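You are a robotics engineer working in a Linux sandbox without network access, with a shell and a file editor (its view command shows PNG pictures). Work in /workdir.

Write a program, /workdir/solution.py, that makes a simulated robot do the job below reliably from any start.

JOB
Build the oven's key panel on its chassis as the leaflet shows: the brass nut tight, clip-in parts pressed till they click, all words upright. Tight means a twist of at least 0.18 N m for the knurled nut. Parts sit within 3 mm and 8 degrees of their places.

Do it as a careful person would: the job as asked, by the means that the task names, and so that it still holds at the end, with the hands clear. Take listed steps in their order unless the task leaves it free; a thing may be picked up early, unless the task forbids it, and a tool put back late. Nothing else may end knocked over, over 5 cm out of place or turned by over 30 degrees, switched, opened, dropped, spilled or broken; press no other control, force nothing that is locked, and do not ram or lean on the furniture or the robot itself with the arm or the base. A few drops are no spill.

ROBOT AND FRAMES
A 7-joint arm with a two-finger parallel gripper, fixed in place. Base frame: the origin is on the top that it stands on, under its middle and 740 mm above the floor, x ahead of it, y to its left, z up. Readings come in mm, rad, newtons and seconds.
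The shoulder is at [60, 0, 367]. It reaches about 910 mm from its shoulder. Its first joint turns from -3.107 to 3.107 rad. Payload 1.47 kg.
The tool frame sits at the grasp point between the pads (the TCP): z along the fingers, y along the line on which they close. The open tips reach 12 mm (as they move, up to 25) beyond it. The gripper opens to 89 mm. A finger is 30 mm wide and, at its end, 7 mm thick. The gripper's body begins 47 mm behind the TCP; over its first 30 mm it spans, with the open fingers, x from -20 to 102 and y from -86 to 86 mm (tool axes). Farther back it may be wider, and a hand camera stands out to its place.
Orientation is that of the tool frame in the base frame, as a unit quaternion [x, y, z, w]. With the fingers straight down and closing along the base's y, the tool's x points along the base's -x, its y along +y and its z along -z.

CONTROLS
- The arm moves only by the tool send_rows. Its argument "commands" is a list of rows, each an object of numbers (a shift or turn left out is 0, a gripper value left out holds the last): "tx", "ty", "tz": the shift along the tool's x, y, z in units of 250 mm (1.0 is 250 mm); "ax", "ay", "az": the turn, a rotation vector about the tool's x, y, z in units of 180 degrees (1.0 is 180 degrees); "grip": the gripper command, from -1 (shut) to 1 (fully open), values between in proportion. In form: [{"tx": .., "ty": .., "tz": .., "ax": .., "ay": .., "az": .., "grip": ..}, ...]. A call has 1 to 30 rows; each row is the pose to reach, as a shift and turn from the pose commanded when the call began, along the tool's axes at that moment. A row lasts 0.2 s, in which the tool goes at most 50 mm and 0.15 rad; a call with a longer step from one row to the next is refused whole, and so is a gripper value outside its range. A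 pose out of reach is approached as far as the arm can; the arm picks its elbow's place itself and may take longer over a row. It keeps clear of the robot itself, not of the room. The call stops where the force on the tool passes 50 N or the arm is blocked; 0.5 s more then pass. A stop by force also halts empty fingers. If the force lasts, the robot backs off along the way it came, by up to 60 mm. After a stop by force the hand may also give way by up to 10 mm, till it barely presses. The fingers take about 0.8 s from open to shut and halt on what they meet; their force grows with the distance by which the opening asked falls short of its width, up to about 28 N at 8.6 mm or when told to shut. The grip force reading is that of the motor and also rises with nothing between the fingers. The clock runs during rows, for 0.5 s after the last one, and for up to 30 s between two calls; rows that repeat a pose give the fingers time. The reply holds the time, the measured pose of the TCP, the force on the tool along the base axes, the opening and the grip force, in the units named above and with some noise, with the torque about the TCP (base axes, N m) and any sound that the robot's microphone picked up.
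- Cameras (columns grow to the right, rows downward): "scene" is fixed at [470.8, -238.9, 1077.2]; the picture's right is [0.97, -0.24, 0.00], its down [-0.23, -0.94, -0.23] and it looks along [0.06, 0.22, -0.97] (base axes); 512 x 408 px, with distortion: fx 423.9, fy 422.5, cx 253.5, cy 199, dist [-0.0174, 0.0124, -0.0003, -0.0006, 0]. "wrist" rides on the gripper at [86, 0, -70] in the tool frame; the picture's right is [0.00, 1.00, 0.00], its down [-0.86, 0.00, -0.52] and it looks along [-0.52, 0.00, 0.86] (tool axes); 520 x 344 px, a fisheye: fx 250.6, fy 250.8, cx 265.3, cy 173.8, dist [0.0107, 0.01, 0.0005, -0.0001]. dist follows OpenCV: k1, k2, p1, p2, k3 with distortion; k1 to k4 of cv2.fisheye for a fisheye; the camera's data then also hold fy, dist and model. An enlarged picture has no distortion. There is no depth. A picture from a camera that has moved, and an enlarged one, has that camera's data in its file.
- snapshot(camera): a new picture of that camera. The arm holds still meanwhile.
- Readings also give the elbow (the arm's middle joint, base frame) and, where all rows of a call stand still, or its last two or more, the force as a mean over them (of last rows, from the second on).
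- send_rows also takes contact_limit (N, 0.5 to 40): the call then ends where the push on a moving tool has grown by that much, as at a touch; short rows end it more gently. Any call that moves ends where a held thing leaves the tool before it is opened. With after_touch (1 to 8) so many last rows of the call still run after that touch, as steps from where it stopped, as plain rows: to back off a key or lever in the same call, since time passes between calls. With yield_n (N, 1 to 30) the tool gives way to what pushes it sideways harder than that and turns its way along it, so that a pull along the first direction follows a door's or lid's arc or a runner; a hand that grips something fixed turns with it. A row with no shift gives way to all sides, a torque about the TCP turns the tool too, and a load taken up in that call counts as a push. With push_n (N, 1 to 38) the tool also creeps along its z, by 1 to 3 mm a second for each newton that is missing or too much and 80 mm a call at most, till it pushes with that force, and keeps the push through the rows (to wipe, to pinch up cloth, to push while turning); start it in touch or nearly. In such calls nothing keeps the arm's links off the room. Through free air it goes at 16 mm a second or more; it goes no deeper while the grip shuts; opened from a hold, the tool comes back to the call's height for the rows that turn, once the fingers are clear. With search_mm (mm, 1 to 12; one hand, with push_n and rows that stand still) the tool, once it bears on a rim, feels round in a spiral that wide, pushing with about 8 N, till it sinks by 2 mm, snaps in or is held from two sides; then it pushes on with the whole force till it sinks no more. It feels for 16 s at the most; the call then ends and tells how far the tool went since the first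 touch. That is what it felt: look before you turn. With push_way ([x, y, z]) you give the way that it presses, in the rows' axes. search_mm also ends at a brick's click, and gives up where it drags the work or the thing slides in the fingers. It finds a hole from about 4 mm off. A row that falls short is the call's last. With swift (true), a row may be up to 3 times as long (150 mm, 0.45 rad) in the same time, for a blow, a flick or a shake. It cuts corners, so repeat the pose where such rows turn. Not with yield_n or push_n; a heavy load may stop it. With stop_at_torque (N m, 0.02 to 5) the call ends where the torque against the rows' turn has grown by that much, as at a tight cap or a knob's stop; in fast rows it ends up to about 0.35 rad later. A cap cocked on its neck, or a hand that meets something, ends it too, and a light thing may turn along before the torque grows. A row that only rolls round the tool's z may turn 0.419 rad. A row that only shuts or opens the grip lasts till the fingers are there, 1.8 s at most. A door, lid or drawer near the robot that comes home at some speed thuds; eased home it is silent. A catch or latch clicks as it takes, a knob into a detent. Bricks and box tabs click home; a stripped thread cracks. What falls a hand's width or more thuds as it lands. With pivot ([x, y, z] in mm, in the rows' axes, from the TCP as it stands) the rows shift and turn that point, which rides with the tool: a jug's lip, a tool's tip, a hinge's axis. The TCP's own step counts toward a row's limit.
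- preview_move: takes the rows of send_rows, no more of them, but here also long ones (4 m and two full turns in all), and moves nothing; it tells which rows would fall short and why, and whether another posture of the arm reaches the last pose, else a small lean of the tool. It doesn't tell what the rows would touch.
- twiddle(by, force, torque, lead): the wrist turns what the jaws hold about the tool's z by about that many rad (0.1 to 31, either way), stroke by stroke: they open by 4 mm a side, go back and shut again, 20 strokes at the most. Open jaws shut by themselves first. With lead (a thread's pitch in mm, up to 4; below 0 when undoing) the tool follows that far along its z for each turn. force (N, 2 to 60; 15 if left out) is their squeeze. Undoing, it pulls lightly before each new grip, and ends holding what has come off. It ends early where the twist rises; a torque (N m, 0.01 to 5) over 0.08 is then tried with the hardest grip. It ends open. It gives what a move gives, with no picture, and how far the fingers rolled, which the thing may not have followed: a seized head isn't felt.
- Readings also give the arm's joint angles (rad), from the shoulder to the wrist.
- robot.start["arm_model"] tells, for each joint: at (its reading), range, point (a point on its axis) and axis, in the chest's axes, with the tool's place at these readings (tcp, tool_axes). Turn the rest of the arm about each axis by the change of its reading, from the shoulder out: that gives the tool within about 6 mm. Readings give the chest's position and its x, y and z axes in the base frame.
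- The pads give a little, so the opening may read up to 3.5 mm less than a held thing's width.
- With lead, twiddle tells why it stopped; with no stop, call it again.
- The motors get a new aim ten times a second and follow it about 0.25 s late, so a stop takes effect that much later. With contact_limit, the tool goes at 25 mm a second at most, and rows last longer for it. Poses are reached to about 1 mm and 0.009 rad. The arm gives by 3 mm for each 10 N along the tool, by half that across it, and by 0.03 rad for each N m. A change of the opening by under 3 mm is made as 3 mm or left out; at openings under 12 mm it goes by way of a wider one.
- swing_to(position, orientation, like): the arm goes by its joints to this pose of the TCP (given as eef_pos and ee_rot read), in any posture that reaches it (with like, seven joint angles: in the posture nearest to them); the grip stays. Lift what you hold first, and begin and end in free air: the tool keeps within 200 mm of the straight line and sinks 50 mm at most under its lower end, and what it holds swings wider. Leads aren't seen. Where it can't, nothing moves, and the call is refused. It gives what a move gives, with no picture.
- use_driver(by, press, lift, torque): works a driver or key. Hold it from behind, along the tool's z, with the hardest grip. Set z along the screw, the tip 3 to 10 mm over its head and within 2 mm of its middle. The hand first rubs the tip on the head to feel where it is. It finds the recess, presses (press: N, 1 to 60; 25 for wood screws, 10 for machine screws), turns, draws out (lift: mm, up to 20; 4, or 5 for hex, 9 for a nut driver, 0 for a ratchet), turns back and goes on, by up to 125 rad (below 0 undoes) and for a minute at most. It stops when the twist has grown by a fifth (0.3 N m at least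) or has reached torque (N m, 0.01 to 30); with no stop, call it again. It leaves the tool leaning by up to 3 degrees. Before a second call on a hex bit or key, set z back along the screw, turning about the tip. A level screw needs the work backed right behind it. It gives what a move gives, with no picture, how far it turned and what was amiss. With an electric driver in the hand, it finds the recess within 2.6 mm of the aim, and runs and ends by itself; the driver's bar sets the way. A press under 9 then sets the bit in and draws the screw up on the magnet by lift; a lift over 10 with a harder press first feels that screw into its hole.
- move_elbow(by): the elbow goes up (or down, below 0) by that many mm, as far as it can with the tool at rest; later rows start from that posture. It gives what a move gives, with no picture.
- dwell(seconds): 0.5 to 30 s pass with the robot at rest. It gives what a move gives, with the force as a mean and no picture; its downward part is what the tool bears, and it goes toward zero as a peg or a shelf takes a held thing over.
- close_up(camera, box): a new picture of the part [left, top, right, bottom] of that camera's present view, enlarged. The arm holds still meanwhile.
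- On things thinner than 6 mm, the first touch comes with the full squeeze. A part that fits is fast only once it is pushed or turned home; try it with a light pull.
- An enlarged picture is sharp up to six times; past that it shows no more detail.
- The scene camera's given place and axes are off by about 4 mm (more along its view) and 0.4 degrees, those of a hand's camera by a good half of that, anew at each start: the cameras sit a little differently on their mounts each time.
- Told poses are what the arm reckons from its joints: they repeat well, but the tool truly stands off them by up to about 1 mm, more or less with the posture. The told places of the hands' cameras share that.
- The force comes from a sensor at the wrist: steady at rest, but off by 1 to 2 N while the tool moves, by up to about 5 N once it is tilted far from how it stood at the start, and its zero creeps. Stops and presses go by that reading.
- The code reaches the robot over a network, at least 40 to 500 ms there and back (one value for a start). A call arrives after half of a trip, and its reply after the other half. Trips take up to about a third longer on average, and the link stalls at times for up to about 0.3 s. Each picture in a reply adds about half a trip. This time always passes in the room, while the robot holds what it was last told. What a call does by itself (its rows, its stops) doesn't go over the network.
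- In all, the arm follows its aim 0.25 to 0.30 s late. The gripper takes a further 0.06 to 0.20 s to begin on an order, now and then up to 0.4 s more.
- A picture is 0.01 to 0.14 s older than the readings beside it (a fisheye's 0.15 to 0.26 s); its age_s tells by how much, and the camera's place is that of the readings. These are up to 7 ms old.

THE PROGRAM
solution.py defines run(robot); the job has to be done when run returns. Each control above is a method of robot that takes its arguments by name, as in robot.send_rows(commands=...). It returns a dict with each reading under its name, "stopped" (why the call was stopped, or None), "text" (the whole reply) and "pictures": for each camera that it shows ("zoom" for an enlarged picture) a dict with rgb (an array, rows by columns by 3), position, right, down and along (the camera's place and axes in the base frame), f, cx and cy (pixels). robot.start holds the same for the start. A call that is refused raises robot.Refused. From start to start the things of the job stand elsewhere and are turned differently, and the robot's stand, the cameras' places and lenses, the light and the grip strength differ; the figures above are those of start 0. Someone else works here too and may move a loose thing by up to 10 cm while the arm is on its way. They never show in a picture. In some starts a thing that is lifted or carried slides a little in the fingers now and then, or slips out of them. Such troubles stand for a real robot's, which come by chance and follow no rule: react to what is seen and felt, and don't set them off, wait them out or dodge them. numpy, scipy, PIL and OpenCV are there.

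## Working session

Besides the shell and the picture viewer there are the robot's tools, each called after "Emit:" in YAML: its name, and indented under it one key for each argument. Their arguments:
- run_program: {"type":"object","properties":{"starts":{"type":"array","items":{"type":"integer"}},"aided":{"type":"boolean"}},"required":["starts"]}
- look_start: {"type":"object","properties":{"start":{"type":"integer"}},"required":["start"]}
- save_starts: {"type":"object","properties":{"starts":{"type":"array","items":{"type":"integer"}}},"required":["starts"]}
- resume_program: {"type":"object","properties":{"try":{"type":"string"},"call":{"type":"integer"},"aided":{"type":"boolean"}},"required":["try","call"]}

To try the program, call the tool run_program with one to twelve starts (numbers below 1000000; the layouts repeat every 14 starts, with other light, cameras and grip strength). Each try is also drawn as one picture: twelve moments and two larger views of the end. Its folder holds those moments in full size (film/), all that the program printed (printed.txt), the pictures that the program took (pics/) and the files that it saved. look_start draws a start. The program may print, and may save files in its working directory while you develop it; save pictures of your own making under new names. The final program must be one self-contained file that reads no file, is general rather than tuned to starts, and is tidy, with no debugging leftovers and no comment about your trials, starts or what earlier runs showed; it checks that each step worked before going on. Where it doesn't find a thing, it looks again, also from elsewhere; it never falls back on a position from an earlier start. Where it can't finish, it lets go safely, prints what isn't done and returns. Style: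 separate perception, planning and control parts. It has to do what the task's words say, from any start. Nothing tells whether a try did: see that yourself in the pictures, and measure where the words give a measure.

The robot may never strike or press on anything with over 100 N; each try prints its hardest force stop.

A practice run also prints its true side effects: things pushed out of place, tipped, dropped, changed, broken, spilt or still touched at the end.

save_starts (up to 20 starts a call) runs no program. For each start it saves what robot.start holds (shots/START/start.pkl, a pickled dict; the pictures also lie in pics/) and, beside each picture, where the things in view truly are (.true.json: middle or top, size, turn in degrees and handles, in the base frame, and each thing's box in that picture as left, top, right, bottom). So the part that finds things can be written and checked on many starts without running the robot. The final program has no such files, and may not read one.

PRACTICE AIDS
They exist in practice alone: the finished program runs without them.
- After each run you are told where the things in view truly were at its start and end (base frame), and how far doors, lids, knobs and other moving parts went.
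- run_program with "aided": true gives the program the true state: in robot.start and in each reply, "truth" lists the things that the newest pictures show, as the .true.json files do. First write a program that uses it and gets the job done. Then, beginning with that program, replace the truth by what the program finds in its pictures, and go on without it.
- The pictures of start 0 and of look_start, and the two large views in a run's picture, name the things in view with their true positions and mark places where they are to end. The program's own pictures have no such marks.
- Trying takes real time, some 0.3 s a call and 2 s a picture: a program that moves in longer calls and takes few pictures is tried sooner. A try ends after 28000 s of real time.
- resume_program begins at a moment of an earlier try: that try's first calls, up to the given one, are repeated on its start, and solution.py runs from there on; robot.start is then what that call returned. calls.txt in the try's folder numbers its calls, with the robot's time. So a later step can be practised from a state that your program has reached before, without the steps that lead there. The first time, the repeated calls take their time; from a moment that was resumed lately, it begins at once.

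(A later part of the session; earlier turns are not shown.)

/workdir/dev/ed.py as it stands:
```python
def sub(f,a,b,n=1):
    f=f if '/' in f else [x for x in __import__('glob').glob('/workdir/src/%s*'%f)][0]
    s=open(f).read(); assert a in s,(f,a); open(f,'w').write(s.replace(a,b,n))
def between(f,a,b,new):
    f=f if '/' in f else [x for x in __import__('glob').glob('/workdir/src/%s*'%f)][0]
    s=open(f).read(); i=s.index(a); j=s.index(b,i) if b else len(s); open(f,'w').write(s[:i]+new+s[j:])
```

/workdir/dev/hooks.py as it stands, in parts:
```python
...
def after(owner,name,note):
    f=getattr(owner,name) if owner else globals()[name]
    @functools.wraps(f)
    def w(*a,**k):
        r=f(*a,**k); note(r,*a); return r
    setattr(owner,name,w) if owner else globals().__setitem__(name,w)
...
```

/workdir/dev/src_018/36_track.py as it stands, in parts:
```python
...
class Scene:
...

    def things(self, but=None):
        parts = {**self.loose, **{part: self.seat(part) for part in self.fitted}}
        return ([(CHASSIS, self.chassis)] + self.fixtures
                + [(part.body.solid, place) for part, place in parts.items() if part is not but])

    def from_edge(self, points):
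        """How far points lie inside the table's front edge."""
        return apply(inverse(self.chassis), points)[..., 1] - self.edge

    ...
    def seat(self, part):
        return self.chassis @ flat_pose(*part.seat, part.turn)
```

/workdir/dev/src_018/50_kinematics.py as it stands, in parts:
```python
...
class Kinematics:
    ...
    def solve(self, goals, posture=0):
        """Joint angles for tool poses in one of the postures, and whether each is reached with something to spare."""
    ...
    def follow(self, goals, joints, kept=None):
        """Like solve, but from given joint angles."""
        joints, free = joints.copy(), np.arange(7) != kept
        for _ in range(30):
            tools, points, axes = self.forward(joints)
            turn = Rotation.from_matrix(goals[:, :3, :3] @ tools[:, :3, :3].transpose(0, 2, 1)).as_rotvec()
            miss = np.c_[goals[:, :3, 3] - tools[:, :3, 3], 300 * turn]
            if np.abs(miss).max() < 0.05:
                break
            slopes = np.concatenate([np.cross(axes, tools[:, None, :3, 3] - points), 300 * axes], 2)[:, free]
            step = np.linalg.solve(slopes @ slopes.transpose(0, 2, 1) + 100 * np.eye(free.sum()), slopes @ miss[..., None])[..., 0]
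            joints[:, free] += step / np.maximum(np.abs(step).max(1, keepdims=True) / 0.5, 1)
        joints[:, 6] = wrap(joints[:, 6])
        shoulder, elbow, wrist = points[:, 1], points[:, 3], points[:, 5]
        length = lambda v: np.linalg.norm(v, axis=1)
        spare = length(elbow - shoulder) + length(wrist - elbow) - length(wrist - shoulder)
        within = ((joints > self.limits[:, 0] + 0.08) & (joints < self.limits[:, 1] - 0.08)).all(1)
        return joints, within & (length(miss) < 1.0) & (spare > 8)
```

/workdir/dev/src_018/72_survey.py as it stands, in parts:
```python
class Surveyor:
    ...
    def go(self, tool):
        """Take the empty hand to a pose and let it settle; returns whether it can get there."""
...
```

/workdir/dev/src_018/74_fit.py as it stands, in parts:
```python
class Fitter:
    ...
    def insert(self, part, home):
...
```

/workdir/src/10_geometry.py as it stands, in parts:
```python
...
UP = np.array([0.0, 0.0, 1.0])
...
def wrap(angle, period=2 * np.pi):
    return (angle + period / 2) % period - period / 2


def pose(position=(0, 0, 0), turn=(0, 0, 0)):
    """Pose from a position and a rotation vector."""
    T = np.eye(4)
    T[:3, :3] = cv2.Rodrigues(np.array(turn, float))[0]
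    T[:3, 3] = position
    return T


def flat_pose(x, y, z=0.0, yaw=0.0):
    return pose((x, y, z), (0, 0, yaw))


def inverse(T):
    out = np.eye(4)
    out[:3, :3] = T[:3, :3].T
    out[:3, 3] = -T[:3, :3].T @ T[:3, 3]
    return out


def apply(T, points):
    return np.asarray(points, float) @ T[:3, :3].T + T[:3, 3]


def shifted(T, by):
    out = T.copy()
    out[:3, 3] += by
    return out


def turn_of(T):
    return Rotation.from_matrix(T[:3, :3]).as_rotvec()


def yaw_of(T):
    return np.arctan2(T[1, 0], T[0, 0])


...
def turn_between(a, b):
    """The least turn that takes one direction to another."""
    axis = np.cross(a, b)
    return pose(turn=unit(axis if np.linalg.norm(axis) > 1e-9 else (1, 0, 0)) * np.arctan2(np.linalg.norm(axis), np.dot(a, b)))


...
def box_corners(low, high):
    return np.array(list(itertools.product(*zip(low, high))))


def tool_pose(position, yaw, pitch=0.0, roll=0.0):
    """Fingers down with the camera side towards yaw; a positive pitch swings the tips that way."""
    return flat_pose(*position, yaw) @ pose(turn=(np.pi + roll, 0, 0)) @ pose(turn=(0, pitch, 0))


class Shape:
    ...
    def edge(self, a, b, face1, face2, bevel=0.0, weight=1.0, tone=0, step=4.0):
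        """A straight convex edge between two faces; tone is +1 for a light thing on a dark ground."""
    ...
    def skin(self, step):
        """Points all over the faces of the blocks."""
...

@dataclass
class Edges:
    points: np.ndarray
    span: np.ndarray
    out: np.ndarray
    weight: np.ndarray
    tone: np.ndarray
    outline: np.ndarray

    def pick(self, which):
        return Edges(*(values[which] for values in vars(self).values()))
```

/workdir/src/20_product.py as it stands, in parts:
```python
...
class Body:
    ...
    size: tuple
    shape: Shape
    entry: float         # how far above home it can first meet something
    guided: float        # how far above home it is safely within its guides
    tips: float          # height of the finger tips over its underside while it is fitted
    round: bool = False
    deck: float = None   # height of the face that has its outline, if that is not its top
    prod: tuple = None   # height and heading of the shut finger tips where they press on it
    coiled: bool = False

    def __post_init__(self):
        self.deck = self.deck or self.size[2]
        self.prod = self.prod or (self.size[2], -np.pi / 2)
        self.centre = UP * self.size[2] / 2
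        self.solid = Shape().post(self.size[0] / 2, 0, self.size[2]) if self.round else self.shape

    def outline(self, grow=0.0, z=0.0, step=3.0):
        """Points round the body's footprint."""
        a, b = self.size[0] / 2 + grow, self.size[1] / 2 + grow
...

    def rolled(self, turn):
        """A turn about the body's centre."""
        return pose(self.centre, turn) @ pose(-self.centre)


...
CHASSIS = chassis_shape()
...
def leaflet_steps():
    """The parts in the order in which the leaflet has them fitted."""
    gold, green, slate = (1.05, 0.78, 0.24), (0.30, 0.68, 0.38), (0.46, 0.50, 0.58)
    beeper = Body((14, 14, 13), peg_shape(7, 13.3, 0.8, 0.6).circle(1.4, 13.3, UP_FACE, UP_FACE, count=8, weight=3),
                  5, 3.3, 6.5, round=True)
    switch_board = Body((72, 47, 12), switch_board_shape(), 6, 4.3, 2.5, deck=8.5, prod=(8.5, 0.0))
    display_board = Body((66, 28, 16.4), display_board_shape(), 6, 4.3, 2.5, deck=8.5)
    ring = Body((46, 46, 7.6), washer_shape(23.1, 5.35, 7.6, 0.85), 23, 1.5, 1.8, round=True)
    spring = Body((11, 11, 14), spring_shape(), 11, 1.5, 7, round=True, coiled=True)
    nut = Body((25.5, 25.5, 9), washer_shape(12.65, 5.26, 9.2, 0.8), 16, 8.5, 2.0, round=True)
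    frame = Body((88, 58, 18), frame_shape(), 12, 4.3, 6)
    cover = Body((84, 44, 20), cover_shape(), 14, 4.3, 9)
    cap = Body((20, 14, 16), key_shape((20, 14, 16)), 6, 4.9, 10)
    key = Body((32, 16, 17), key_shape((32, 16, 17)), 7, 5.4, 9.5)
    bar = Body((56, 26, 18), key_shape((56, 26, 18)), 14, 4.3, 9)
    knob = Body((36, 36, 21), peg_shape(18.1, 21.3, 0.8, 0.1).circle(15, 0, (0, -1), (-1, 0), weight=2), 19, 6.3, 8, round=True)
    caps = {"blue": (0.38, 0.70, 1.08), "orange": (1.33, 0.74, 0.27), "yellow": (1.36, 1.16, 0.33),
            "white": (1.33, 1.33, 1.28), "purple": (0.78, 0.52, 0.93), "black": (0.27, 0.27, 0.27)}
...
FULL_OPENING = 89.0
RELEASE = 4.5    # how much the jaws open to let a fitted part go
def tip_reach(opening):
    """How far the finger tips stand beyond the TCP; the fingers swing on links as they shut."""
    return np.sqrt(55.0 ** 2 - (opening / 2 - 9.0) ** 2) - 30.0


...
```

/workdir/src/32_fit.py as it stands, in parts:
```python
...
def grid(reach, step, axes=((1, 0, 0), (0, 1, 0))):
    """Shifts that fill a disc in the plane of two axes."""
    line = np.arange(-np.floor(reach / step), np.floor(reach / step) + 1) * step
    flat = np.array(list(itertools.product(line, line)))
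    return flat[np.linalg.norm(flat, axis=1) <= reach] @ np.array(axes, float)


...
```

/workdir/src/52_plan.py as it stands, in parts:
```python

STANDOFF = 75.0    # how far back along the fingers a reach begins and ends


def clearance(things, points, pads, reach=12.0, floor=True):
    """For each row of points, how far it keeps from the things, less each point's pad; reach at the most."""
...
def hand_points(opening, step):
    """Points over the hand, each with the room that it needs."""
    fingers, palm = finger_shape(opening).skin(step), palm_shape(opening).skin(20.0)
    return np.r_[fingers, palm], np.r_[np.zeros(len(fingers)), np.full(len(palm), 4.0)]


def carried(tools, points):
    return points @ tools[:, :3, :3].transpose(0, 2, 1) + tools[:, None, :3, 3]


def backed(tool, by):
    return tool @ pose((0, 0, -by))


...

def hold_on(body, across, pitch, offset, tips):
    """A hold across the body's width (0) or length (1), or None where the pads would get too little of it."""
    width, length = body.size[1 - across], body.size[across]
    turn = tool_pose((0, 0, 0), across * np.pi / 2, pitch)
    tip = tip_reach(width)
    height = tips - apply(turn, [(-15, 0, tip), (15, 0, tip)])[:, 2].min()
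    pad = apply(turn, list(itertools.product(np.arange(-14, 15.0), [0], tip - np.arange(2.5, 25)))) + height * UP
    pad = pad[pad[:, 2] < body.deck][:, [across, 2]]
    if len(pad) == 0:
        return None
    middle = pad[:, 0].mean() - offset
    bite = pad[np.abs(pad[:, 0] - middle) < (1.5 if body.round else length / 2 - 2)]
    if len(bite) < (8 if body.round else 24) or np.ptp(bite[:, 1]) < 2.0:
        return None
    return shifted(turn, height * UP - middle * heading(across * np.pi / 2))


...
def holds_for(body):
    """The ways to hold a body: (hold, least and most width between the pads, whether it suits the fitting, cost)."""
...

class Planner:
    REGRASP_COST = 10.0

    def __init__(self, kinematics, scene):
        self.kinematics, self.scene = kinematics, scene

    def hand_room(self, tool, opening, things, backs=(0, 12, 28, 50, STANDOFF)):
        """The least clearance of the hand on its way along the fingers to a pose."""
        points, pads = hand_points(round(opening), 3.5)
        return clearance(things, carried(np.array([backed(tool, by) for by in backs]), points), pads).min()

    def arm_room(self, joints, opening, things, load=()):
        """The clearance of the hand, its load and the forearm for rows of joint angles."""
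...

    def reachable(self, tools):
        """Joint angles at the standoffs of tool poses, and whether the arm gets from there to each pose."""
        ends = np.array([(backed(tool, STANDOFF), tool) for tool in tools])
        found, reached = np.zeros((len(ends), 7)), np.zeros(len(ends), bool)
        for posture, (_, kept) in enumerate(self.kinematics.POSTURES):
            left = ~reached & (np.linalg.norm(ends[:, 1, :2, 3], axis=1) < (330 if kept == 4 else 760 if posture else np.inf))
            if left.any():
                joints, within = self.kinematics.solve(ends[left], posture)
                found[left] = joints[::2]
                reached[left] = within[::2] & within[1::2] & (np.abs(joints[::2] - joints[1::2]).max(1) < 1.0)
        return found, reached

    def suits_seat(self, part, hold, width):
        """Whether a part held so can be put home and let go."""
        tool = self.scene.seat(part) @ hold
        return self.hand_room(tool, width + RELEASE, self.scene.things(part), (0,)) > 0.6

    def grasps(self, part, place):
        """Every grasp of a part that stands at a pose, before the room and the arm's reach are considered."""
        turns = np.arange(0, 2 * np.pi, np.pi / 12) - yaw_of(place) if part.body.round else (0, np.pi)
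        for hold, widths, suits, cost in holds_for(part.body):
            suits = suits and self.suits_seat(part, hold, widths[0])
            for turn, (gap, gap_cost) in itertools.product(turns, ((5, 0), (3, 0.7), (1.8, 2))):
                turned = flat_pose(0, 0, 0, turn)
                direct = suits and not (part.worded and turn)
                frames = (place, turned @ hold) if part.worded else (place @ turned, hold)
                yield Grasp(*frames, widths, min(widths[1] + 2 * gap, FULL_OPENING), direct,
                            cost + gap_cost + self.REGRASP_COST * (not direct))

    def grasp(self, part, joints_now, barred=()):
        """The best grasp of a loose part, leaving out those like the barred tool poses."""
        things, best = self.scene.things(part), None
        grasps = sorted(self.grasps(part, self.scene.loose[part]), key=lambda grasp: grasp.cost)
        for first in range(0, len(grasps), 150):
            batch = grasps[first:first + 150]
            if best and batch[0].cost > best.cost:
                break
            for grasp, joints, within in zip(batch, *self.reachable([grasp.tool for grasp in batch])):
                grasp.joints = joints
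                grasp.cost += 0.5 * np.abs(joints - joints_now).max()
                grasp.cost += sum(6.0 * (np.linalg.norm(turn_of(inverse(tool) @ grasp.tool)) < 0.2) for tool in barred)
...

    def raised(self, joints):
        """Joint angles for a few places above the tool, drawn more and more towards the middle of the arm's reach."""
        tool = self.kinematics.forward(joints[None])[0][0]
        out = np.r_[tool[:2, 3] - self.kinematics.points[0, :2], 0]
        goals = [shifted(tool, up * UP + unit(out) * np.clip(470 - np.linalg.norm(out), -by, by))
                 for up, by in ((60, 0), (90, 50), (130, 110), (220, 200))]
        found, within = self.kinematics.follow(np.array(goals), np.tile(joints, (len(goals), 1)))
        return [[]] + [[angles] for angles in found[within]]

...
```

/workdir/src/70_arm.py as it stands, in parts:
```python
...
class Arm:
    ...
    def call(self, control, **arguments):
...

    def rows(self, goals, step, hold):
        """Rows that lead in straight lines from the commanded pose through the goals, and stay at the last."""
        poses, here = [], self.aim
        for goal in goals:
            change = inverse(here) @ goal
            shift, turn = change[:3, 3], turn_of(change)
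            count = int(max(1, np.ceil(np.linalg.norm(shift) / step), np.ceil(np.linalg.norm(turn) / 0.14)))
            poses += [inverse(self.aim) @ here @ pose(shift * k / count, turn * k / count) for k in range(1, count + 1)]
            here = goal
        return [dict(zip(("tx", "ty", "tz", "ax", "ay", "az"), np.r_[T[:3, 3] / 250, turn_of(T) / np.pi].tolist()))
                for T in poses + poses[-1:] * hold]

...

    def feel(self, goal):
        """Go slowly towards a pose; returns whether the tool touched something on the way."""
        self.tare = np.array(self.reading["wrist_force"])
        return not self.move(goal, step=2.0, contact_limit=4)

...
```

```bash
cd /workdir && cat dev/hooks.py mk.sh tr.sh dev/ed.py dev/lib.py dev/t23.py lm.py; ls runs | tail -30
```

```text
# ---- dev hooks ----
import pickle,time,sys,functools
np.set_printoptions(precision=2,suppress=True,linewidth=200)
_tr=open('trace.txt','w')
def say(*a): print(*a,file=_tr,flush=True)
_print=print
def print(*a,**k):
    _print(*a,**k)
    if 'file' not in k: say('!!',*a)
LOG=[]; VERB=[True]; NCALL=[0]; START=[None]; CUR={}
_SKIP=('time','eef_pos','ee_rot','wrist_force','ft_torque','opening','grasp_force','joint angles','elbow','chest position','chest axes',"joints allow a turn about the tool's z of",'mean force','truth')
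def _where():
    f=sys._getframe(2); names=[]; part=None
    while f:
        n=f.f_code.co_name
        if n not in('call','_logged','move','look','w','<module>','run','build','fit','_run') and f.f_globals is globals():
            names.append(n)
            if part is None and isinstance(f.f_locals.get('part'),Part) and n not in('<listcomp>',): part=f.f_locals['part']
        f=f.f_back
    return '/'.join(names[:2][::-1]),part
_call=Arm.call
def _logged(self,control,**a):
    NCALL[0]+=1; tag,part=_where()
    try: r=_call(self,control,**a)
    except Setback as e:
        say('%3d REFUSED %s %s'%(NCALL[0],tag,e)); raise
    if r.get('pictures'):
        p=list(r['pictures'].values())[0]
        LOG.append(dict(n=NCALL[0],pic=p,tool=self.tool,o=self.opening,truth=r.get('truth'),corr=self.correction.copy(),tag=tag+' '+(part.name if part else '')))
        if 'scene' in CUR and CUR['scene']: s=CUR['scene']; LOG[-1].update(chassis=s.chassis,loose={p.name:T for p,T in s.loose.items()},fitted=[p.name for p in s.fitted],table=s.table,fix=[T for _,T in s.fixtures])
        say('%3d %s #%d %s'%(NCALL[0],control,len(LOG)-1,LOG[-1]['tag']))
    elif 'eef_pos' in r:
        extra=[l[:200] for l in r['text'].split('\n') if l.split(':')[0] not in _SKIP and 'changed by as much as was asked' not in l]
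        say('%3d %-9s %s t=%.1f p=%s F=%s T=%s o=%.1f g=%.0f %s%s'%(NCALL[0],control,tag,r['time'],r['eef_pos'],r['wrist_force'],r['ft_torque'],r['opening'],r['grasp_force'],'STOP ' if r['stopped'] else '',extra or ''))
    return r
Arm.call=_logged
def after(owner,name,note):
    f=getattr(owner,name) if owner else globals()[name]
    @functools.wraps(f)
    def w(*a,**k):
        r=f(*a,**k); note(r,*a); return r
    setattr(owner,name,w) if owner else globals().__setitem__(name,w)
def before(owner,name,note):
    f=getattr(owner,name)
    @functools.wraps(f)
    def w(*a,**k):
        note(*a); return f(*a,**k)
    setattr(owner,name,w)
def _caller(): 
    f=sys._getframe(3)
    return f.f_code.co_name,f.f_locals
after(None,'sight_standing',lambda r,kin,view,guess,*a: say('  sight',kin[0].name,'' if r.part is kin[0] else 'IS '+r.part.name,'q %.2f'%r.quality,r.legible,r.pose[:2,3]-guess[:2,3],'%.1f'%np.degrees(wrap(yaw_of(r.pose)-yaw_of(guess))),'at',r.pose[:3,3]))
after(None,'has_slid',lambda r,*a: r and say('  SLID'))
def _refined(r,shape,views,guess,*a):
    name,loc=_caller()
    if name=='line_up': say('  base %.2f %.2f'%(r.score,r.seen),(r.pose@inverse(guess)@loc['seat']-loc['seat'])[:3,3])
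    if name in('confirm','is_home'): say('  done %.2f %.2f'%(r.score,r.seen),(r.pose-guess)[:3,3],np.degrees(turn_of(inverse(guess)@r.pose)))
after(None,'refine',_refined)
before(Fitter,'close_on',lambda f,part,g: say('grasp',part.name,'direct',g.direct,'cost %.1f'%g.cost,'open',g.opening,g.joints))
def _pressed(r,arm,force=None):
    f=CUR.get('fitter')
    if f and f.grasp and 'part' in CUR: say('  >> %s'%('press %d'%force if np.ndim(force)==0 else 'touch'),(arm.tool@inverse(f.grasp.hold))[:3,3]-f.scene.seat(CUR['part'])[:3,3],arm.force,arm.heard)
after(Arm,'press',_pressed); after(Arm,'feel',_pressed)
def _fit(f,part):
    CUR.update(fitter=f,part=part); s=f.scene; k=len(s.fitted)
    pickle.dump(dict(chassis=s.chassis,table=s.table,fix=[T for _,T in s.fixtures],loose={p.name:T for p,T in s.loose.items()},fitted=[p.name for p in s.fitted],corr=f.arm.correction,start=START[0],n=NCALL[0]),open('state%d.pkl'%k,'wb')); say('== state',k,part.name,'call',NCALL[0])
before(Fitter,'fit',_fit)
def _bench(r,sv): CUR['scene']=sv.scene; say('corr',sv.arm.correction[:3,3],np.degrees(turn_of(sv.arm.correction)),'chassis',sv.scene.chassis[:3,3],np.degrees(turn_of(sv.scene.chassis)))
after(Surveyor,'find_bench',_bench)
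after(Surveyor,'survey',lambda r,sv,*a: say('survey: missing',[p.name for p in sv.parts if p not in sv.scene.loose and p not in sv.scene.fitted]))
after(Surveyor,'look_for',lambda r,sv,part,*a: say('look_for',part.name,sv.scene.loose[part][:3,3]))
def dump():
    for e in LOG:
        p=e['pic']
        if 'rgb' in p: e['pic']=dict({k:v for k,v in p.items() if k!='rgb'},png=cv2.imencode('.png',np.asarray(p['rgb']))[1])
    pickle.dump(LOG,open('log.pkl','wb'))
def restore(robot,path):
    parts=leaflet_steps(); P={p.name:p for p in parts}
    d=pickle.load(open(path,'rb')); now=robot.start; robot.start=d['start']; START[0]=d['start']; arm=Arm(robot); arm.reading=now; arm.aim=arm.tool; arm.correction=d['corr']; NCALL[0]=d['n']
    sv=Surveyor(arm,parts); sv.scene=Scene(d['chassis'],d['table'],-224.0,list(zip([ROBOT_STAND]+[s[0] for s in SHEETS],d['fix'])),{P[k]:T for k,T in d['loose'].items()},[P[k] for k in d['fitted']]); sv.planner=Planner(arm.kinematics,sv.scene); CUR['scene']=sv.scene
    return arm,sv,P
_run=run
def run(robot):
    START[0]=dict(robot.start)
    try: experiment(robot) if 'experiment' in globals() else _run(robot)
    finally: dump()
#!/bin/bash
# mk.sh            -> clean solution.py
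# mk.sh hooks      -> with tracing
# mk.sh EXPERIMENT -> with tracing and dev/EXPERIMENT.py (defines experiment(robot))
cd /workdir
if [ -z "$1" ]; then cat src/*.py > solution.py
elif [ "$1" = hooks ]; then cat src/*.py dev/hooks.py > solution.py
else cat src/*.py dev/hooks.py dev/$1.py > solution.py; fi
python3 -m py_compile solution.py
#!/bin/bash
grep -v -E '^ *[0-9]+ (swing_to|send_rows|dwell|close_up|snapshot).*[0-9a-zA-Z] *$' /workdir/runs/$1/trace.txt | cut -c1-${2:-200}
def sub(f,a,b,n=1):
    f=f if '/' in f else [x for x in __import__('glob').glob('/workdir/src/%s*'%f)][0]
    s=open(f).read(); assert a in s,(f,a); open(f,'w').write(s.replace(a,b,n))
def between(f,a,b,new):
    f=f if '/' in f else [x for x in __import__('glob').glob('/workdir/src/%s*'%f)][0]
    s=open(f).read(); i=s.index(a); j=s.index(b,i) if b else len(s); open(f,'w').write(s[:i]+new+s[j:])
import glob,pickle,sys
for f in sorted(glob.glob('/workdir/src/*.py')): exec(compile(open(f).read(),f,'exec'))
np.set_printoptions(precision=2,suppress=True,linewidth=170)
sys.path.insert(0,'/workdir')
from mont import mont
def load(run):
    L=pickle.load(open(glob.glob('/workdir/runs/%s*/log.pkl'%run)[0],'rb'))
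    for e in L:
        if 'png' in e['pic']: e['pic']['rgb']=cv2.imdecode(e['pic'].pop('png'),1)
    return L
def draw(view,edges,in_cam,scale=1,trust=None,im=None):
    if im is None: im=cv2.resize(view.rgb[:,:,::-1].astype('u1'),None,fx=scale,fy=scale,interpolation=cv2.INTER_CUBIC)
    m,s,n=view.edge_pixels(edges,in_cam)
    for k,(a,b) in enumerate(zip(m-s*.6,m+s*.6)):
        if np.abs(a).max()>5000: continue
        c=(0,255,0) if edges.outline[k] else (255,255,0)
        if trust is not None and trust[k]<0.3: c=(0,0,255)
        cv2.line(im,tuple(int(x) for x in ((a+.5)*scale-.5)*16),tuple(int(x) for x in ((b+.5)*scale-.5)*16),c,1,cv2.LINE_AA,4)
    return im
def bundle(views,build,x0,sig,incam,rounds=((14,8),(10,4),(6,2),(4,1.2),(3,1.0),(3,1.0)),hide=None):
    """x: dict of params. build(x)->Shape; incam(x,i)->pose of shape in camera i"""
    keys=list(x0); v0=np.array([x0[k] for k in keys],float); v=v0.copy(); sg=np.array([sig.get(k,sig.get('*')) for k in keys])
    D=lambda v: dict(zip(keys,v))
    for reach,spread in rounds:
        x=D(v); sh=build(x); ms=[]
        for i,vw in enumerate(views):
            T=incam(x,i); e=sh.seen_from(inverse(T)[:3,3],cull=False); keep=(e.weight>0)&vw.shows(vw.pixels(apply(T,e.points)))
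            if hide is not None: keep&=~hide(i,apply(T,e.points))
            ms.append((Matches(vw,e.pick(keep),T,reach),keep))
        def miss(x,sh,only=None):
            out=[]
            for i,(m,keep) in enumerate(ms):
                T=incam(x,i)
                out.append(m.misses(T,None if sh is None else sh.seen_from(inverse(T)[:3,3],cull=False).points[keep]))
            return np.concatenate(out)
        r0=miss(x,None); J=np.zeros((len(r0),len(v)))
        for j,k in enumerate(keys):
            d=v.copy(); d[j]+=1e-3; x1=D(d)
            J[:,j]=(miss(x1,build(x1) if not k.startswith('_') else None)-r0)/1e-3
        dv=np.zeros(len(v)); off=np.concatenate([m.offset for m,_ in ms]); st=np.concatenate([m.strength for m,_ in ms]); wt=np.concatenate([m.edges.weight for m,_ in ms])
        for it in range(8):
            gap=off-(r0+J@dv)[:,None]; clear=st**2/(st**2+.15**2); close=1/(1+(gap/spread)**2)**2
            b=np.argmax(np.sqrt(st)*clear*close,1)[:,None]; tk=lambda a:np.take_along_axis(a,b,1)[:,0]
            w=tk(clear*close)*wt/0.5**2
            H=J.T@(J*w[:,None])+np.diag(1/sg**2); dv=np.linalg.solve(H,J.T@(w*(tk(off)-r0))-(v-v0)/sg**2)
        v=v+dv; g=tk(off)-r0-J@dv
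        print('reach',reach,'rms %.2f'%np.sqrt((w*g**2).sum()/w.sum()),'inl %.2f'%((w*.25).sum()/wt.sum()))
    return D(v),dict(zip(keys,np.sqrt(np.diag(np.linalg.inv(H)))))
exec(open('/workdir/dev/t18.py').read().split("if __name__")[0])
import time,os
parts=leaflet_steps(); P={p.name:p for p in parts}; Q={}
if os.environ.get('COIL'):
    s=P['left spring'].body.shape
    for z in (2.7,5.4,8.1,10.8): s.circle(5.4,z,(1,-0.3),(1,1),count=16,weight=float(os.environ['COIL']))
def scene_of(e): return Scene(e['chassis'],e['table'],-224.0,list(zip([ROBOT_STAND]+[s[0] for s in SHEETS],e['fix'])))
for run in sorted(glob.glob('/workdir/runs/%s'%sys.argv[1])):
    L=load(run.split('/')[-1]); S=[e for e in L[:16] if e['tag'].startswith('survey/scan')][:8]; t0=time.time()
    sc=scene_of(S[0]); y=sc.chassis[1,3]; sights=[]; truth=[t for e in S for t in e['truth'] or []]
    regs=[r for x0,x1 in ((60,340),(270,550),(480,760),(690,970)) for r in ((x0,y-270,x1,y+30),(x0,y-10,x1,y+290))]
    for e,(x0,y0,x1,y1) in zip(S,regs):
        sights+=find_parts(View(e['pic'],e['corr']),parts,sc,[(CHASSIS,sc.chassis)]+sc.fixtures+[(finger_shape(e['o']),e['tool'])],(x0-40,y0-40,x1+40,y1+40))
    A=assign(sights,parts); msg=[]
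    for p in parts:
        if p not in A: msg.append('MISSING '+p.name); continue
        s=A[p]; c=[t for t in truth if t['name']==TN[p.name]]; Q.setdefault(p.name,[]).append(s.quality)
        if not s.legible: msg.append('illegible %s %.2f'%(p.name,s.quality))
        if c:
            x=min(c,key=lambda x:np.hypot(*(x['centre'][:2]-s.pose[:2,3]))); err=np.hypot(*(x['centre'][:2]-s.pose[:2,3])); ea=0 if p.body.round else np.degrees(wrap(np.radians(x['yaw'])-yaw_of(s.pose),2*np.pi if p.worded else np.pi))
            if err>4.5 or abs(ea)>5: msg.append('WRONG %s %.0f %.0f q%.2f'%(p.name,err,ea,s.quality))
    stray=[s for s in sights if not any(overlap(s,o) for o in A.values())]
    print(run[-7:],len(S),'%.0fs'%(time.time()-t0),msg,'stray',[(s.part.name,float(round(s.quality,2)),s.pose[:2,3].round()) for s in sorted(stray,key=lambda s:-s.quality)[:1]],flush=True)
print({k:(float(round(min(v),2)),float(round(np.median(v),2))) for k,v in Q.items()})
import sys,re
exec(open('/workdir/dev/lib.py').read())
L=load(sys.argv[1])
pat=sys.argv[2]; cols=int(sys.argv[3]); sc=float(sys.argv[4])
ims=[]
for i,e in enumerate(L):
    if re.search(pat,'#%d %s'%(i,e['tag'])):
        im=e['pic']['rgb'][:,:,::-1].copy(); cv2.putText(im,'%d %s'%(i,e['tag']),(3,16),0,0.55,(0,255,255),1); ims.append(im)
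print(len(ims)); mont(ims,sys.argv[5] if len(sys.argv)>5 else 'v/a.png',cols,sc)
011_start26
011_start27
012_start14
013_start14
014_start15
014_start16
014_start18
014_start20
014_start26
014_start27
015_start18
016_start18
017_start28
017_start29
017_start31
017_start33
017_start35
017_start36
018_start42
018_start43
018_start44
018_start45
018_start46
018_start47
018_start48
018_start49
018_start50
018_start51
018_start53
018_start54
```

```bash
cd /workdir && grep -n -B6 -A6 "left the tool" runs/018_start49/trace.txt | cut -c1-260 | head -60; cat dev/t18.py | head -30; nproc; free -g
```

```text
72-  sight beeper  q 0.50 True [0.54 0.1 ] 0.0 at [301.4  -61.15   0.  ]
73-grasp beeper direct True cost 0.1 open 24 [-0.25 -0.14  0.    3.02 -0.    0.26 -0.51]
74- 64 send_rows take/close_on t=104.7 p=[301.8, -61.2, 31.5] F=[0.2, 0.2, -0.3] T=[-0.05, 0.03, -0.01] o=22.8 g=0 
75- 65 send_rows take/close_on t=105.9 p=[301.6, -61.1, 31.5] F=[0.2, 0.0, -0.2] T=[-0.01, 0.03, -0.02] o=14.0 g=28 
76- 66 close_up #19 take/close_on beeper
77- 67 send_rows take/close_on t=107.6 p=[301.0, -61.2, 111.4] F=[0.0, -0.1, -0.7] T=[0.02, 0.0, -0.02] o=14.0 g=27 
78: 68 swing_to  travel/swing t=109.5 p=[465.4, 49.4, 130.5] F=[0.2, 0.1, -0.4] T=[-0.02, 0.02, -0.02] o=0.0 g=23 STOP ['stopped: the held thing left the tool; the commanded pose is now the measured one']
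79:!! beeper: the arm was stopped on its way: the held thing left the tool; the commanded pose is now the measured one
80- 69 send_rows recover t=110.3 p=[464.8, 48.8, 135.4] F=[0.2, 0.0, -0.3] T=[0.0, 0.02, -0.04] o=0.0 g=23 
81- 70 send_rows recover/look_for t=112.1 p=[465.0, 48.7, 135.2] F=[0.1, 0.1, -0.3] T=[-0.02, 0.01, -0.04] o=88.8 g=0 
82- 71 swing_to  travel/swing t=113.6 p=[465.8, 49.0, 327.3] F=[-0.8, -0.6, -1.2] T=[0.07, -0.14, -0.02] o=88.8 g=0 
83- 72 dwell     go/rest t=114.7 p=[466.2, 48.7, 327.1] F=[-1.0, -0.4, -1.2] T=[0.04, -0.17, -0.03] o=88.8 g=0 
84- 73 close_up #20 look_for/scan beeper
85- 74 send_rows look_for/survey t=117.3 p=[466.2, 48.7, 327.2] F=[-0.8, -0.4, -1.2] T=[0.05, -0.14, -0.03] o=88.8 g=0 
exec(open('/workdir/dev/lib.py').read())
TN={'scale ring':'scale ring','left spring':'coil spring','right spring':'coil spring','display board':'display board','display cover':'display cover','switch board':'switch board','key frame':'key frame','blue cap':'thaw key cap','orange cap':'power key cap','yellow cap':'timer key cap','white cap':'minus key cap','purple cap':'plate key cap','black cap':'plus key cap','beeper':'round beeper','knurled nut':'knurled nut','timer knob':'timer knob','STOP key':'stop key cap','START key':'start key cap','OPEN key':'open button'}
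def tr(e,name):
    c=[t for t in e['truth'] or [] if t['name']==TN[name]]
    return min(c,key=lambda t:np.linalg.norm(np.array(t['centre'])-e['tool'][:3,3])) if c else None
if __name__=='__main__':
  for run in sorted(glob.glob('/workdir/runs/%s_*'%sys.argv[1])):
    L=load(run.split('/')[-1]); T=open(run+'/trace.txt').read().split('\n'); last=None
    for i,e in enumerate(L):
        tag,_,name=e['tag'].partition(' ')
        if tag.endswith('close_on'): last=e
        if tag.endswith('line_up') and last:
            a,b=tr(last,name),tr(e,name)
            if not(a and b): continue
            pa,pb=apply(inverse(last['tool']),a['centre']),apply(inverse(e['tool']),b['centre'])
            k=[j for j,l in enumerate(T) if l.strip().startswith('%d close_up'%e['n'])][0]; flag='SLID' in T[k+1]
            if flag or np.abs(pb-pa).max()>1.6 or b['tilt']>2: print(run[-7:],i,name,'FLAG' if flag else '    ',pb-pa,a['tilt'],b['tilt'])
2
               total        used        free      shared  buff/cache   available
Mem:               3           0           3           0           0           3
Swap:              0           0           0
```

View /workdir/start0/pics/000_scene.png

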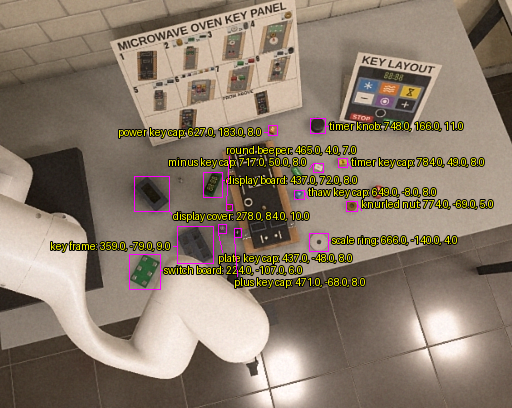

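```bash
cd /workdir
python3 - <<'E'
import sys; sys.path.insert(0,'dev')
from ed import *
between('52','@dataclass\nclass Grasp:','def hold_on','''@dataclass
class Grasp:
    place: np.ndarray            # the part's pose
    hold: np.ndarray             # the tool's pose in the part's frame
    widths: tuple                # the least and the most that the shut jaws may read
    opening: float
    direct: bool                 # the part can be fitted as it is held
    cost: float
    landing: tuple = (np.eye(4), np.eye(4))    # on a spot of the table: its pose as it is let go, and as it comes to lie
    joints: np.ndarray = None    # of the arm at the standoff

    @property
    def tool(self):
        return self.place @ self.hold


''')
sub('52','class Planner:\n    REGRASP_COST = 10.0\n','''def on_ground(body, turn):
    """The pose of a body, turned so, that touches the table under its centre."""
    place = pose(turn=turn_of(turn)) @ pose(-body.centre)
    return shifted(place, -apply(place, body.corners())[:, 2].min() * UP)


def landings(body, held):
    """Ways to put down a body that lies so in the tool frame: (pitch of the hand, landing, cost).

    It may be let go on an edge, if it is sure to fall from there on one of its faces.
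    """
    for pitch in np.radians(np.arange(-30, 59, 4)):
        let_go = on_ground(body, tool_pose((0, 0, 0), 0, pitch) @ held)
        rising = let_go[2, :3]
        _, beside, face = np.argsort(np.abs(rising))
        tilt = np.arccos(min(abs(rising[face]), 1.0))
        if tilt < np.clip(np.arctan2(body.size[beside], body.size[face]) - 0.24, 0.06, 0.45):
            lying = on_ground(body, turn_between(np.sign(rising[face]) * let_go[:3, face], UP) @ let_go)
            flips = 1 if face < 2 else 0 if rising[2] > 0 or body.either_end else 2
            if body.either_end and lying[2, 2] < -0.5:
                lying = np.eye(4)
            yield pitch, (let_go, lying), 12 * flips + 6 * tilt + 2 * abs(pitch)


def rescues(body, place, axis, side):
    """Grasps of a body that lies any way round, with the jaws closing along one of its axes."""
    width, across = body.size[axis], side * place[:3, axis]
    face = body.centre + grid(max(body.size) * 0.6, 1.0, np.delete(np.eye(3), axis, 0))
    face = face[np.all([body.solid.gap(face + np.eye(3)[axis] * by * (width / 2 - 0.3)) < 0 for by in (-1, 1)], axis=0)]
    if len(face) == 0 or width > FULL_OPENING - 4:
        return
    for pitch in np.radians(np.arange(-25, 58, 5)):
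        turn = tool_pose(apply(place, body.centre), np.arctan2(across[0], -across[1]), 0, -np.arcsin(across[2]))
        turn = turn @ pose(turn=(0, pitch, 0))
        held = inverse(turn) @ place
        contact = apply(held, face)[:, ::2]
        tips = np.array(list(itertools.product(np.arange(-18, 19, 3.0), contact[:, 1].min() + np.arange(6, 22, 1.5))))
        from_tips = contact - tips[:, None]
        bite = ((np.abs(from_tips[..., 0]) < 14) & (from_tips[..., 1] < -2.5)).sum(1)
        corners = np.insert(tips, 1, 0, axis=1)[:, None] + box_corners((-15, -width / 2 - 9, 0), (15, width / 2 + 9, 0))[::2]
        costs, ways = np.full(len(tips), np.inf), [None] * len(tips)
        for _, landing, cost in landings(body, held):
            better = (apply(landing[0] @ inverse(held), corners)[..., 2].min(1) > 1.0) & (cost < costs)
            costs[better], ways = cost, [landing if new else old for new, old in zip(better, ways)]
        costs += 100 / np.maximum(bite, 1) + 0.05 * np.abs(tips[:, 0]) + 2 * abs(pitch) + 4 * abs(across[2])
        for index in np.nonzero((bite >= 12) & (apply(turn, corners)[..., 2].min(1) > 1.2) & (costs < np.inf))[0]:
            hold = inverse(held) @ pose((tips[index, 0], 0, tips[index, 1] - tip_reach(width)))
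            for gap, gap_cost in ((4, 0), (2, 1.5)):
                yield Grasp(place, hold, (width, width + 1), min(width + 2 * gap, FULL_OPENING), False, costs[index] + gap_cost, ways[index])


class Planner:
    REGRASP_COST = 10.0
''')
sub('20',"    coiled: bool = False\n","    coiled: bool = False\n    either_end: bool = False    # it is the same upside down\n")
sub('20',"11, 1.5, 7, round=True, coiled=True)","11, 1.5, 7, round=True, coiled=True, either_end=True)")
sub('20',"16, 8.5, 2.0, round=True)","16, 8.5, 2.0, round=True, either_end=True)")
E
python3 lm.py 018_start42 'close_on (scale|knurl|left|timer|beeper|switch)' 3 0.7
```

```text
6
```

View /workdir/v/a.png

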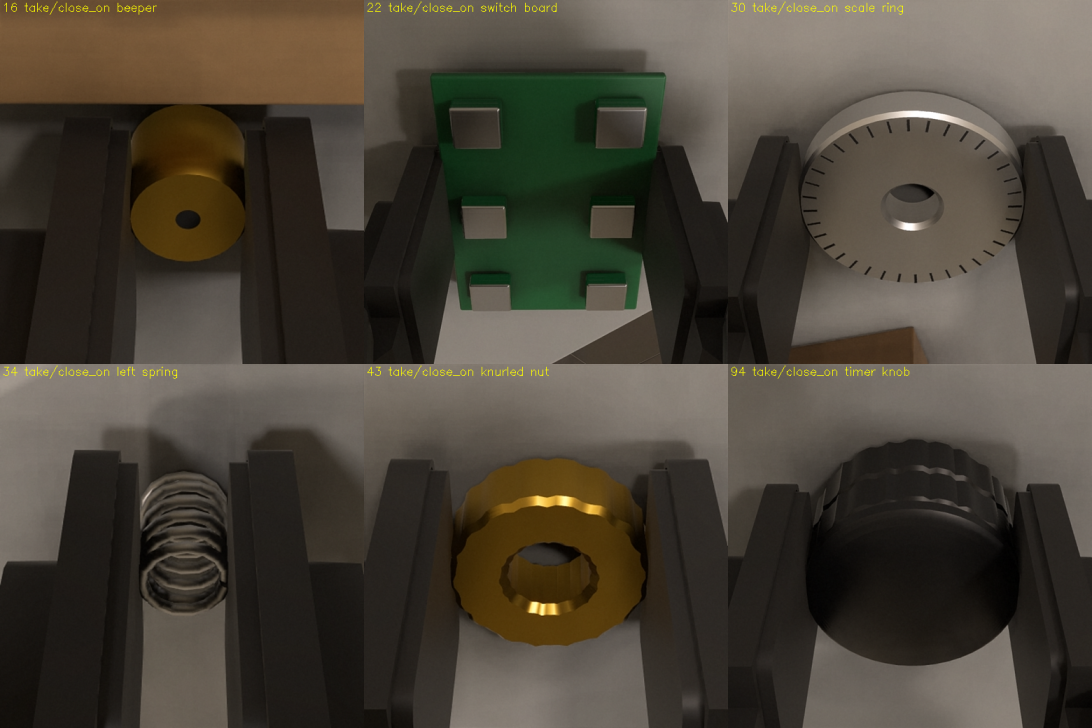

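```bash
cd /workdir && python3 - <<'E'
import sys; sys.path.insert(0,'dev')
from ed import *
sub('52','''STANDOFF = 75.0    # how far back along the fingers a reach begins and ends
''','''STANDOFF = 75.0    # how far back along the fingers a reach begins and ends
CARRY_HEIGHT = 30.0    # of a carried part over the table; the tallest loose part passes under it
''')
between('52','    def reachable(self, tools):','    def raised(self','''    def reachable(self, tools):
        """Joint angles at the standoffs of tool poses, and the first posture (or -1) that gets from there to each pose."""
        ends = np.array([(backed(tool, STANDOFF), tool) for tool in tools])
        found, postures = np.zeros((len(ends), 7)), np.full(len(ends), -1)
        for posture, (_, kept) in enumerate(self.kinematics.POSTURES):
            left = (postures < 0) & (np.linalg.norm(ends[:, 1, :2, 3], axis=1) < (330 if kept == 4 else 760 if posture else np.inf))
            if left.any():
                joints, within = self.kinematics.solve(ends[left], posture)
                found[left] = joints[::2]
                postures[left] = np.where(within[::2] & within[1::2] & (np.abs(joints[::2] - joints[1::2]).max(1) < 1.0), posture, -1)
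        return found, postures

    def suits_seat(self, part, hold, width):
        """Whether a part held so can be put home and let go."""
        tool = self.scene.seat(part) @ hold
        return self.hand_room(tool, width + RELEASE, self.scene.things(part), (0,)) > 0.6

    def grasps(self, part, place):
        """Every grasp of a part at a pose, before the room and the arm's reach are considered."""
        body = part.body
        if not stands(place):
            for turn, axis, side in itertools.product(np.arange(0, np.pi, np.pi / 12) if body.round else (0,), range(3), (1, -1)):
                turned = place @ flat_pose(0, 0, 0, turn - (np.arctan2(place[2, 0], place[2, 1]) if body.round else 0) * -1)
                if abs(turned[2, axis]) < 0.55 and not (body.round and (axis == 0 or axis == 2 and turn)):
                    yield from rescues(body, turned, axis, side)
            return
        turns = np.arange(0, 2 * np.pi, np.pi / 12) - yaw_of(place) if body.round else (0, np.pi)
        for hold, widths, suits, cost in holds_for(body):
            suits = suits and self.suits_seat(part, hold, widths[0])
            for turn, (gap, gap_cost) in itertools.product(turns, ((5, 0), (3, 0.7), (1.8, 2))):
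                turned = flat_pose(0, 0, 0, turn)
                direct = suits and not (part.worded and turn)
                frames = (place, turned @ hold) if part.worded else (place @ turned, hold)
                yield Grasp(*frames, widths, min(widths[1] + 2 * gap, FULL_OPENING), direct,
                            cost + gap_cost + self.REGRASP_COST * (not direct))

    def grasp(self, part, joints_now, biases=()):
        """The best grasp of a loose part; biases are (tool pose, cost) pairs for grasps that are turned like that pose."""
        things, best = self.scene.things(part), None
        grasps = list(self.grasps(part, self.scene.loose[part]))
        for grasp, (tool, cost) in itertools.product(grasps, biases):
            grasp.cost += cost * (np.vdot(tool[:3, :3], grasp.tool[:3, :3]) > 1 + 2 * np.cos(0.2))
        grasps.sort(key=lambda grasp: grasp.cost)
        for first in range(0, len(grasps), 150):
            batch = grasps[first:first + 150]
            if best and batch[0].cost > best.cost:
                break
            for grasp, joints, posture in zip(batch, *self.reachable([grasp.tool for grasp in batch])):
                grasp.joints = joints
                grasp.cost += 0.5 * np.abs(joints - joints_now).max() + (posture > 0) * (2 + self.REGRASP_COST * grasp.direct)
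                grasp.direct &= posture == 0
                if posture < 0 or (best and grasp.cost >= best.cost) or self.hand_room(grasp.tool, grasp.opening, things, (0,)) < 0.8:
                    continue
                room = min(self.hand_room(grasp.tool, grasp.opening, things), self.arm_room(joints[None], grasp.opening, things)[0])
                grasp.cost += max(4.0 - room, 0) ** 2
                if room > 0.8 and (not best or grasp.cost < best.cost):
                    best = grasp
        return best

    def rest_spots(self, part, grasp, near):
        """Free spots of the table where a held part can be set down and then taken the way it is fitted, the best first."""
        scene, (let_go, lying) = self.scene, grasp.landing
        things, radius = scene.things(part), np.hypot(*part.body.size[:2]) / 2
        spots = apply(scene.chassis, list(itertools.product(np.arange(-270, 271, 15.0), np.arange(-165, 141, 15.0), [0]))) * (1, 1, 0)
        room = clearance(things, spots[:, None] + UP * [[6], [106]], np.zeros(2), 200.0, floor=False) - radius
        across = np.sign(apply(inverse(scene.chassis), spots)[:, 0]) != np.sign(apply(inverse(scene.chassis), near)[0])
        costs = np.linalg.norm(spots - near, axis=1) / 100 + 2 * across - np.minimum(room, 35) / 12
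        following = sorted(self.grasps(part, lying), key=lambda grasp: grasp.cost)[:1 if stands(lying) else 12]
        turns = yaw_of(grasp.tool) - yaw_of(let_go @ grasp.hold) + np.radians([0, 30, -30, 60, -60, 90, -90, 120, -120, 150, -150, 180])
        for index in [index for index in np.argsort(costs) if room[index] > 10 and scene.from_edge(spots[index]) > 60]:
            frames = [flat_pose(*spots[index], turn) for turn in turns]
            tools = np.array([[frame @ let_go @ grasp.hold] + [frame @ after.tool for after in following] for frame in frames])
            joints, postures = (values.reshape(tools.shape[:2] + values.shape[1:]) for values in self.reachable(tools.reshape(-1, 4, 4)))
            free = lambda i, j, opening: (postures[i, j] == 0 and self.hand_room(tools[i, j], opening, things) > 4
                                          and self.arm_room(joints[i, j][None], opening, things)[0] > 4)
            for i, frame in enumerate(frames):
                if free(i, 0, grasp.widths[1] + 10) and any(free(i, j + 1, after.opening) for j, after in enumerate(following)):
                    yield frame
                    break

    def vias(self, part, start, goal):
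        """Points to go by, the best first: ways that are short and pass little over things or along the table's edge."""
        vias = apply(self.scene.chassis, list(itertools.product(np.arange(-300, 301, 25.0), np.arange(-175, 151, 25.0), [0])))
        vias = np.r_[vias, [(start + goal) / 2]] * (1, 1, 0)
        shares, costs = (np.arange(10)[:, None] + 0.5) / 10, 0
        for end in (start * (1, 1, 0), goal * (1, 1, 0)):
            points = (vias[:, None] + shares * (end - vias[:, None])).reshape(-1, 3)
            gaps = clearance(self.scene.things(part), points[:, None] + UP * [[6], [85]], part.body.size[1] / 2, floor=False)
            risk = 2.5 * np.clip(1 - gaps / 12, 0, 1) + 4 * np.clip(1 - self.scene.from_edge(points) / 70, 0, 1)
            costs = costs + np.linalg.norm(end - vias, axis=1) * (1 + risk.reshape(len(vias), -1).mean(1))
        for _ in range(6):
            via = vias[np.argmin(costs)]
            costs = costs + 1000 * (np.linalg.norm(vias - via, axis=1) < 55)
            yield via

    def low_path(self, part, grasp, start, via, goal, turn, at_via):
        """Tool poses that take a held part by a via just over what stands on the way, turning it before or at the via."""
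        body, centre = part.body, lambda place: apply(place, part.body.centre) * (1, 1, 0)
        tilt = turn_of(inverse(start) @ flat_pose(0, 0, 0, -turn) @ goal)
        stops = [(centre(start), 0), (via, 0 if at_via else 1), (via, 1), (centre(goal), 1)]
        places = [start]
        for (a, first), (b, last) in zip(stops, stops[1:]):
            count = int(np.ceil(max(np.linalg.norm(b - a) / 24, (last - first) * (abs(turn) + np.linalg.norm(tilt)) / 0.135)))
            for share in np.arange(1, count + 1) / max(count, 1):
                done = first + share * (last - first)
                lying = on_ground(body, flat_pose(0, 0, 0, done * turn) @ start @ pose(turn=done * tilt))
                places.append(shifted(lying, a + share * (b - a) + CARRY_HEIGHT * UP))
        places[0] = shifted(on_ground(body, start), centre(start) + CARRY_HEIGHT * UP)
        points = np.r_[body.skin(), apply(grasp.hold, hand_points(round(grasp.widths[0]), 8.0)[0])]
        lifts = np.arange(0, 56, 5.0)
        tried = carried(np.array([shifted(place, lift * UP) for place in places for lift in lifts]), points)
        clear = clearance(self.scene.things(part, fixtures=False), tried, 0.0, floor=False).reshape(len(places), -1) > 7.5
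        needed = ndimage.maximum_filter1d(np.where(clear.any(1), lifts[np.argmax(clear, 1)], lifts[-1]), 3)
        needed[0], needed[-1] = max(needed[0], start[2, 3] - places[0][2, 3]), max(needed[-1], goal[2, 3] - places[-1][2, 3])
        return np.array([shifted(place, lift * UP) @ grasp.hold for place, lift in zip(places, needed)] + [goal @ grasp.hold])

    def carry(self, part, grasp, joints, start, goal):
        """A low path for a held part that the arm can follow from its present joint angles, or None."""
        things, load = self.scene.things(part), apply(inverse(grasp.hold), part.body.skin())
        turn = wrap(np.arctan2(*(goal @ grasp.hold)[1::-1, 1]) - np.arctan2(*(start @ grasp.hold)[1::-1, 1]))
        for via, at_via in itertools.product(self.vias(part, start[:3, 3], goal[:3, 3]), (False, True)):
            for way in (turn, turn - 2 * np.pi * np.sign(turn)):
                path = self.low_path(part, grasp, start, via, goal, way, at_via)
                angles = self.kinematics.trace(path, joints)
                if angles is not None:
                    room = self.arm_room(np.r_[joints[None], angles], grasp.widths[0], things, load)
                    if room[1:-1].min() > min(room[0] - 1, 5):
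                        return path
                    break
        return None

''')
sub('52',"turn - (np.arctan2(place[2, 0], place[2, 1]) if body.round else 0) * -1)","turn + (np.arctan2(place[2, 1], place[2, 0]) if body.round else 0))")
sub('52','def on_ground(body, turn):','''def stands(place):
    """Whether a part at this pose stands upright on the table."""
    return place[2, 2] > 0.99 and place[2, 3] < 2.5


def on_ground(body, turn):''')
sub('50','''        return joints, within & (length(miss) < 1.0) & (spare > 8)
''','''        return joints, within & (length(miss) < 1.0) & (spare > 8)

    def trace(self, path, joints):
        """Joint angles along a path of tool poses, each from the one before; None where the arm can't follow."""
        rows = [joints]
        for goal in path:
            (angles,), (within,) = self.follow(goal[None], rows[-1][None])
            if not within or np.abs(angles - rows[-1]).max() > 0.6:
                return None
            rows.append(angles)
        return np.array(rows[1:])
''')
sub('39','''    def things(self, but=None):
        parts = {**self.loose, **{part: self.seat(part) for part in self.fitted}}
        return ([(CHASSIS, self.chassis)] + self.fixtures
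''','''    def things(self, but=None, fixtures=True):
        parts = {**self.loose, **{part: self.seat(part) for part in self.fitted}}
        return ([(CHASSIS, self.chassis)] + self.fixtures * fixtures
''')
sub('20','''    def rolled(self, turn):''','''    def skin(self):
        """Points over the body's sides and underside."""
        rings = [self.outline(-inset, 0.0, 7.0) for inset in np.arange(0, self.size[1] / 2, 7.0)]
        return np.concatenate(rings + [self.outline(0.0, z, 7.0) for z in (self.size[2] / 2, self.size[2])])

    def rolled(self, turn):''')

between('70','    def rows(self, goals','    def feel(','''    def poses(self, goals, step):
        """Poses that lead in short straight steps from the commanded one through the goals."""
        for here, goal in zip((self.aim, *goals), goals):
            change = inverse(here) @ goal
            shift, turn = change[:3, 3], turn_of(change)
            count = int(max(1, np.ceil(np.linalg.norm(shift) / step), np.ceil(np.linalg.norm(turn) / 0.14)))
            yield from (here @ pose(shift * k / count, turn * k / count) for k in range(1, count + 1))

    def row(self, goal, opening):
        change = inverse(self.aim) @ goal
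        row = dict(zip(("tx", "ty", "tz", "ax", "ay", "az"), np.r_[change[:3, 3] / 250, turn_of(change) / np.pi].tolist()))
        return row if opening is None else dict(row, grip=float(np.clip(2 * opening / FULL_OPENING - 1, -1, 1)))

    def move(self, *goals, opening=None, step=45.0, hold=0, **options):
        """Go through the goals, or stay, while the jaws go to an opening; returns whether the tool got there."""
        poses = list(self.poses(goals or (self.aim,), step))
        poses += poses[-1:] * hold
        for first in range(0, len(poses), 30):
            some = poses[first:first + 30]
            reply = self.call("send_rows", commands=[self.row(goal, opening) for goal in some], **options)
            if reply["stopped"] or "out of reach" in reply["text"]:
                self.aim = self.tool
                return False
            self.aim = some[-1]
        return True

''')
E
grep -h -o "\[.*" runs/018_*/trace.txt | grep -o "\['.*" | sed -E 's/[0-9.]+/N/g' | sort | uniq -c | sort -rn | head -20 | cut -c1-260
```

```text
    255 ['snap']
    115 ['heard: snap']
     18 ['fingers rolled: N', 'strokes: N']
      9 ['fingers rolled: N', 'strokes: N', 'stopped: the twist at the wrist rose to the torque asked for']
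      6 ['switch board']
      6 ['stopped: the held thing left the tool; the commanded pose is now the measured one']
      6 ['OPEN key']
      3 ['snap', 'pop']
      2 ['snap', 'pop', 'snap']
      2 ['heard: snap, pop']
      1 ['orange cap']
      1 ['heard: thud, thud']
      1 ['heard: thud', 'stopped: the held thing left the tool; the commanded pose is now the measured one']
      1 ['heard: pop']
      1 ['beeper']
```

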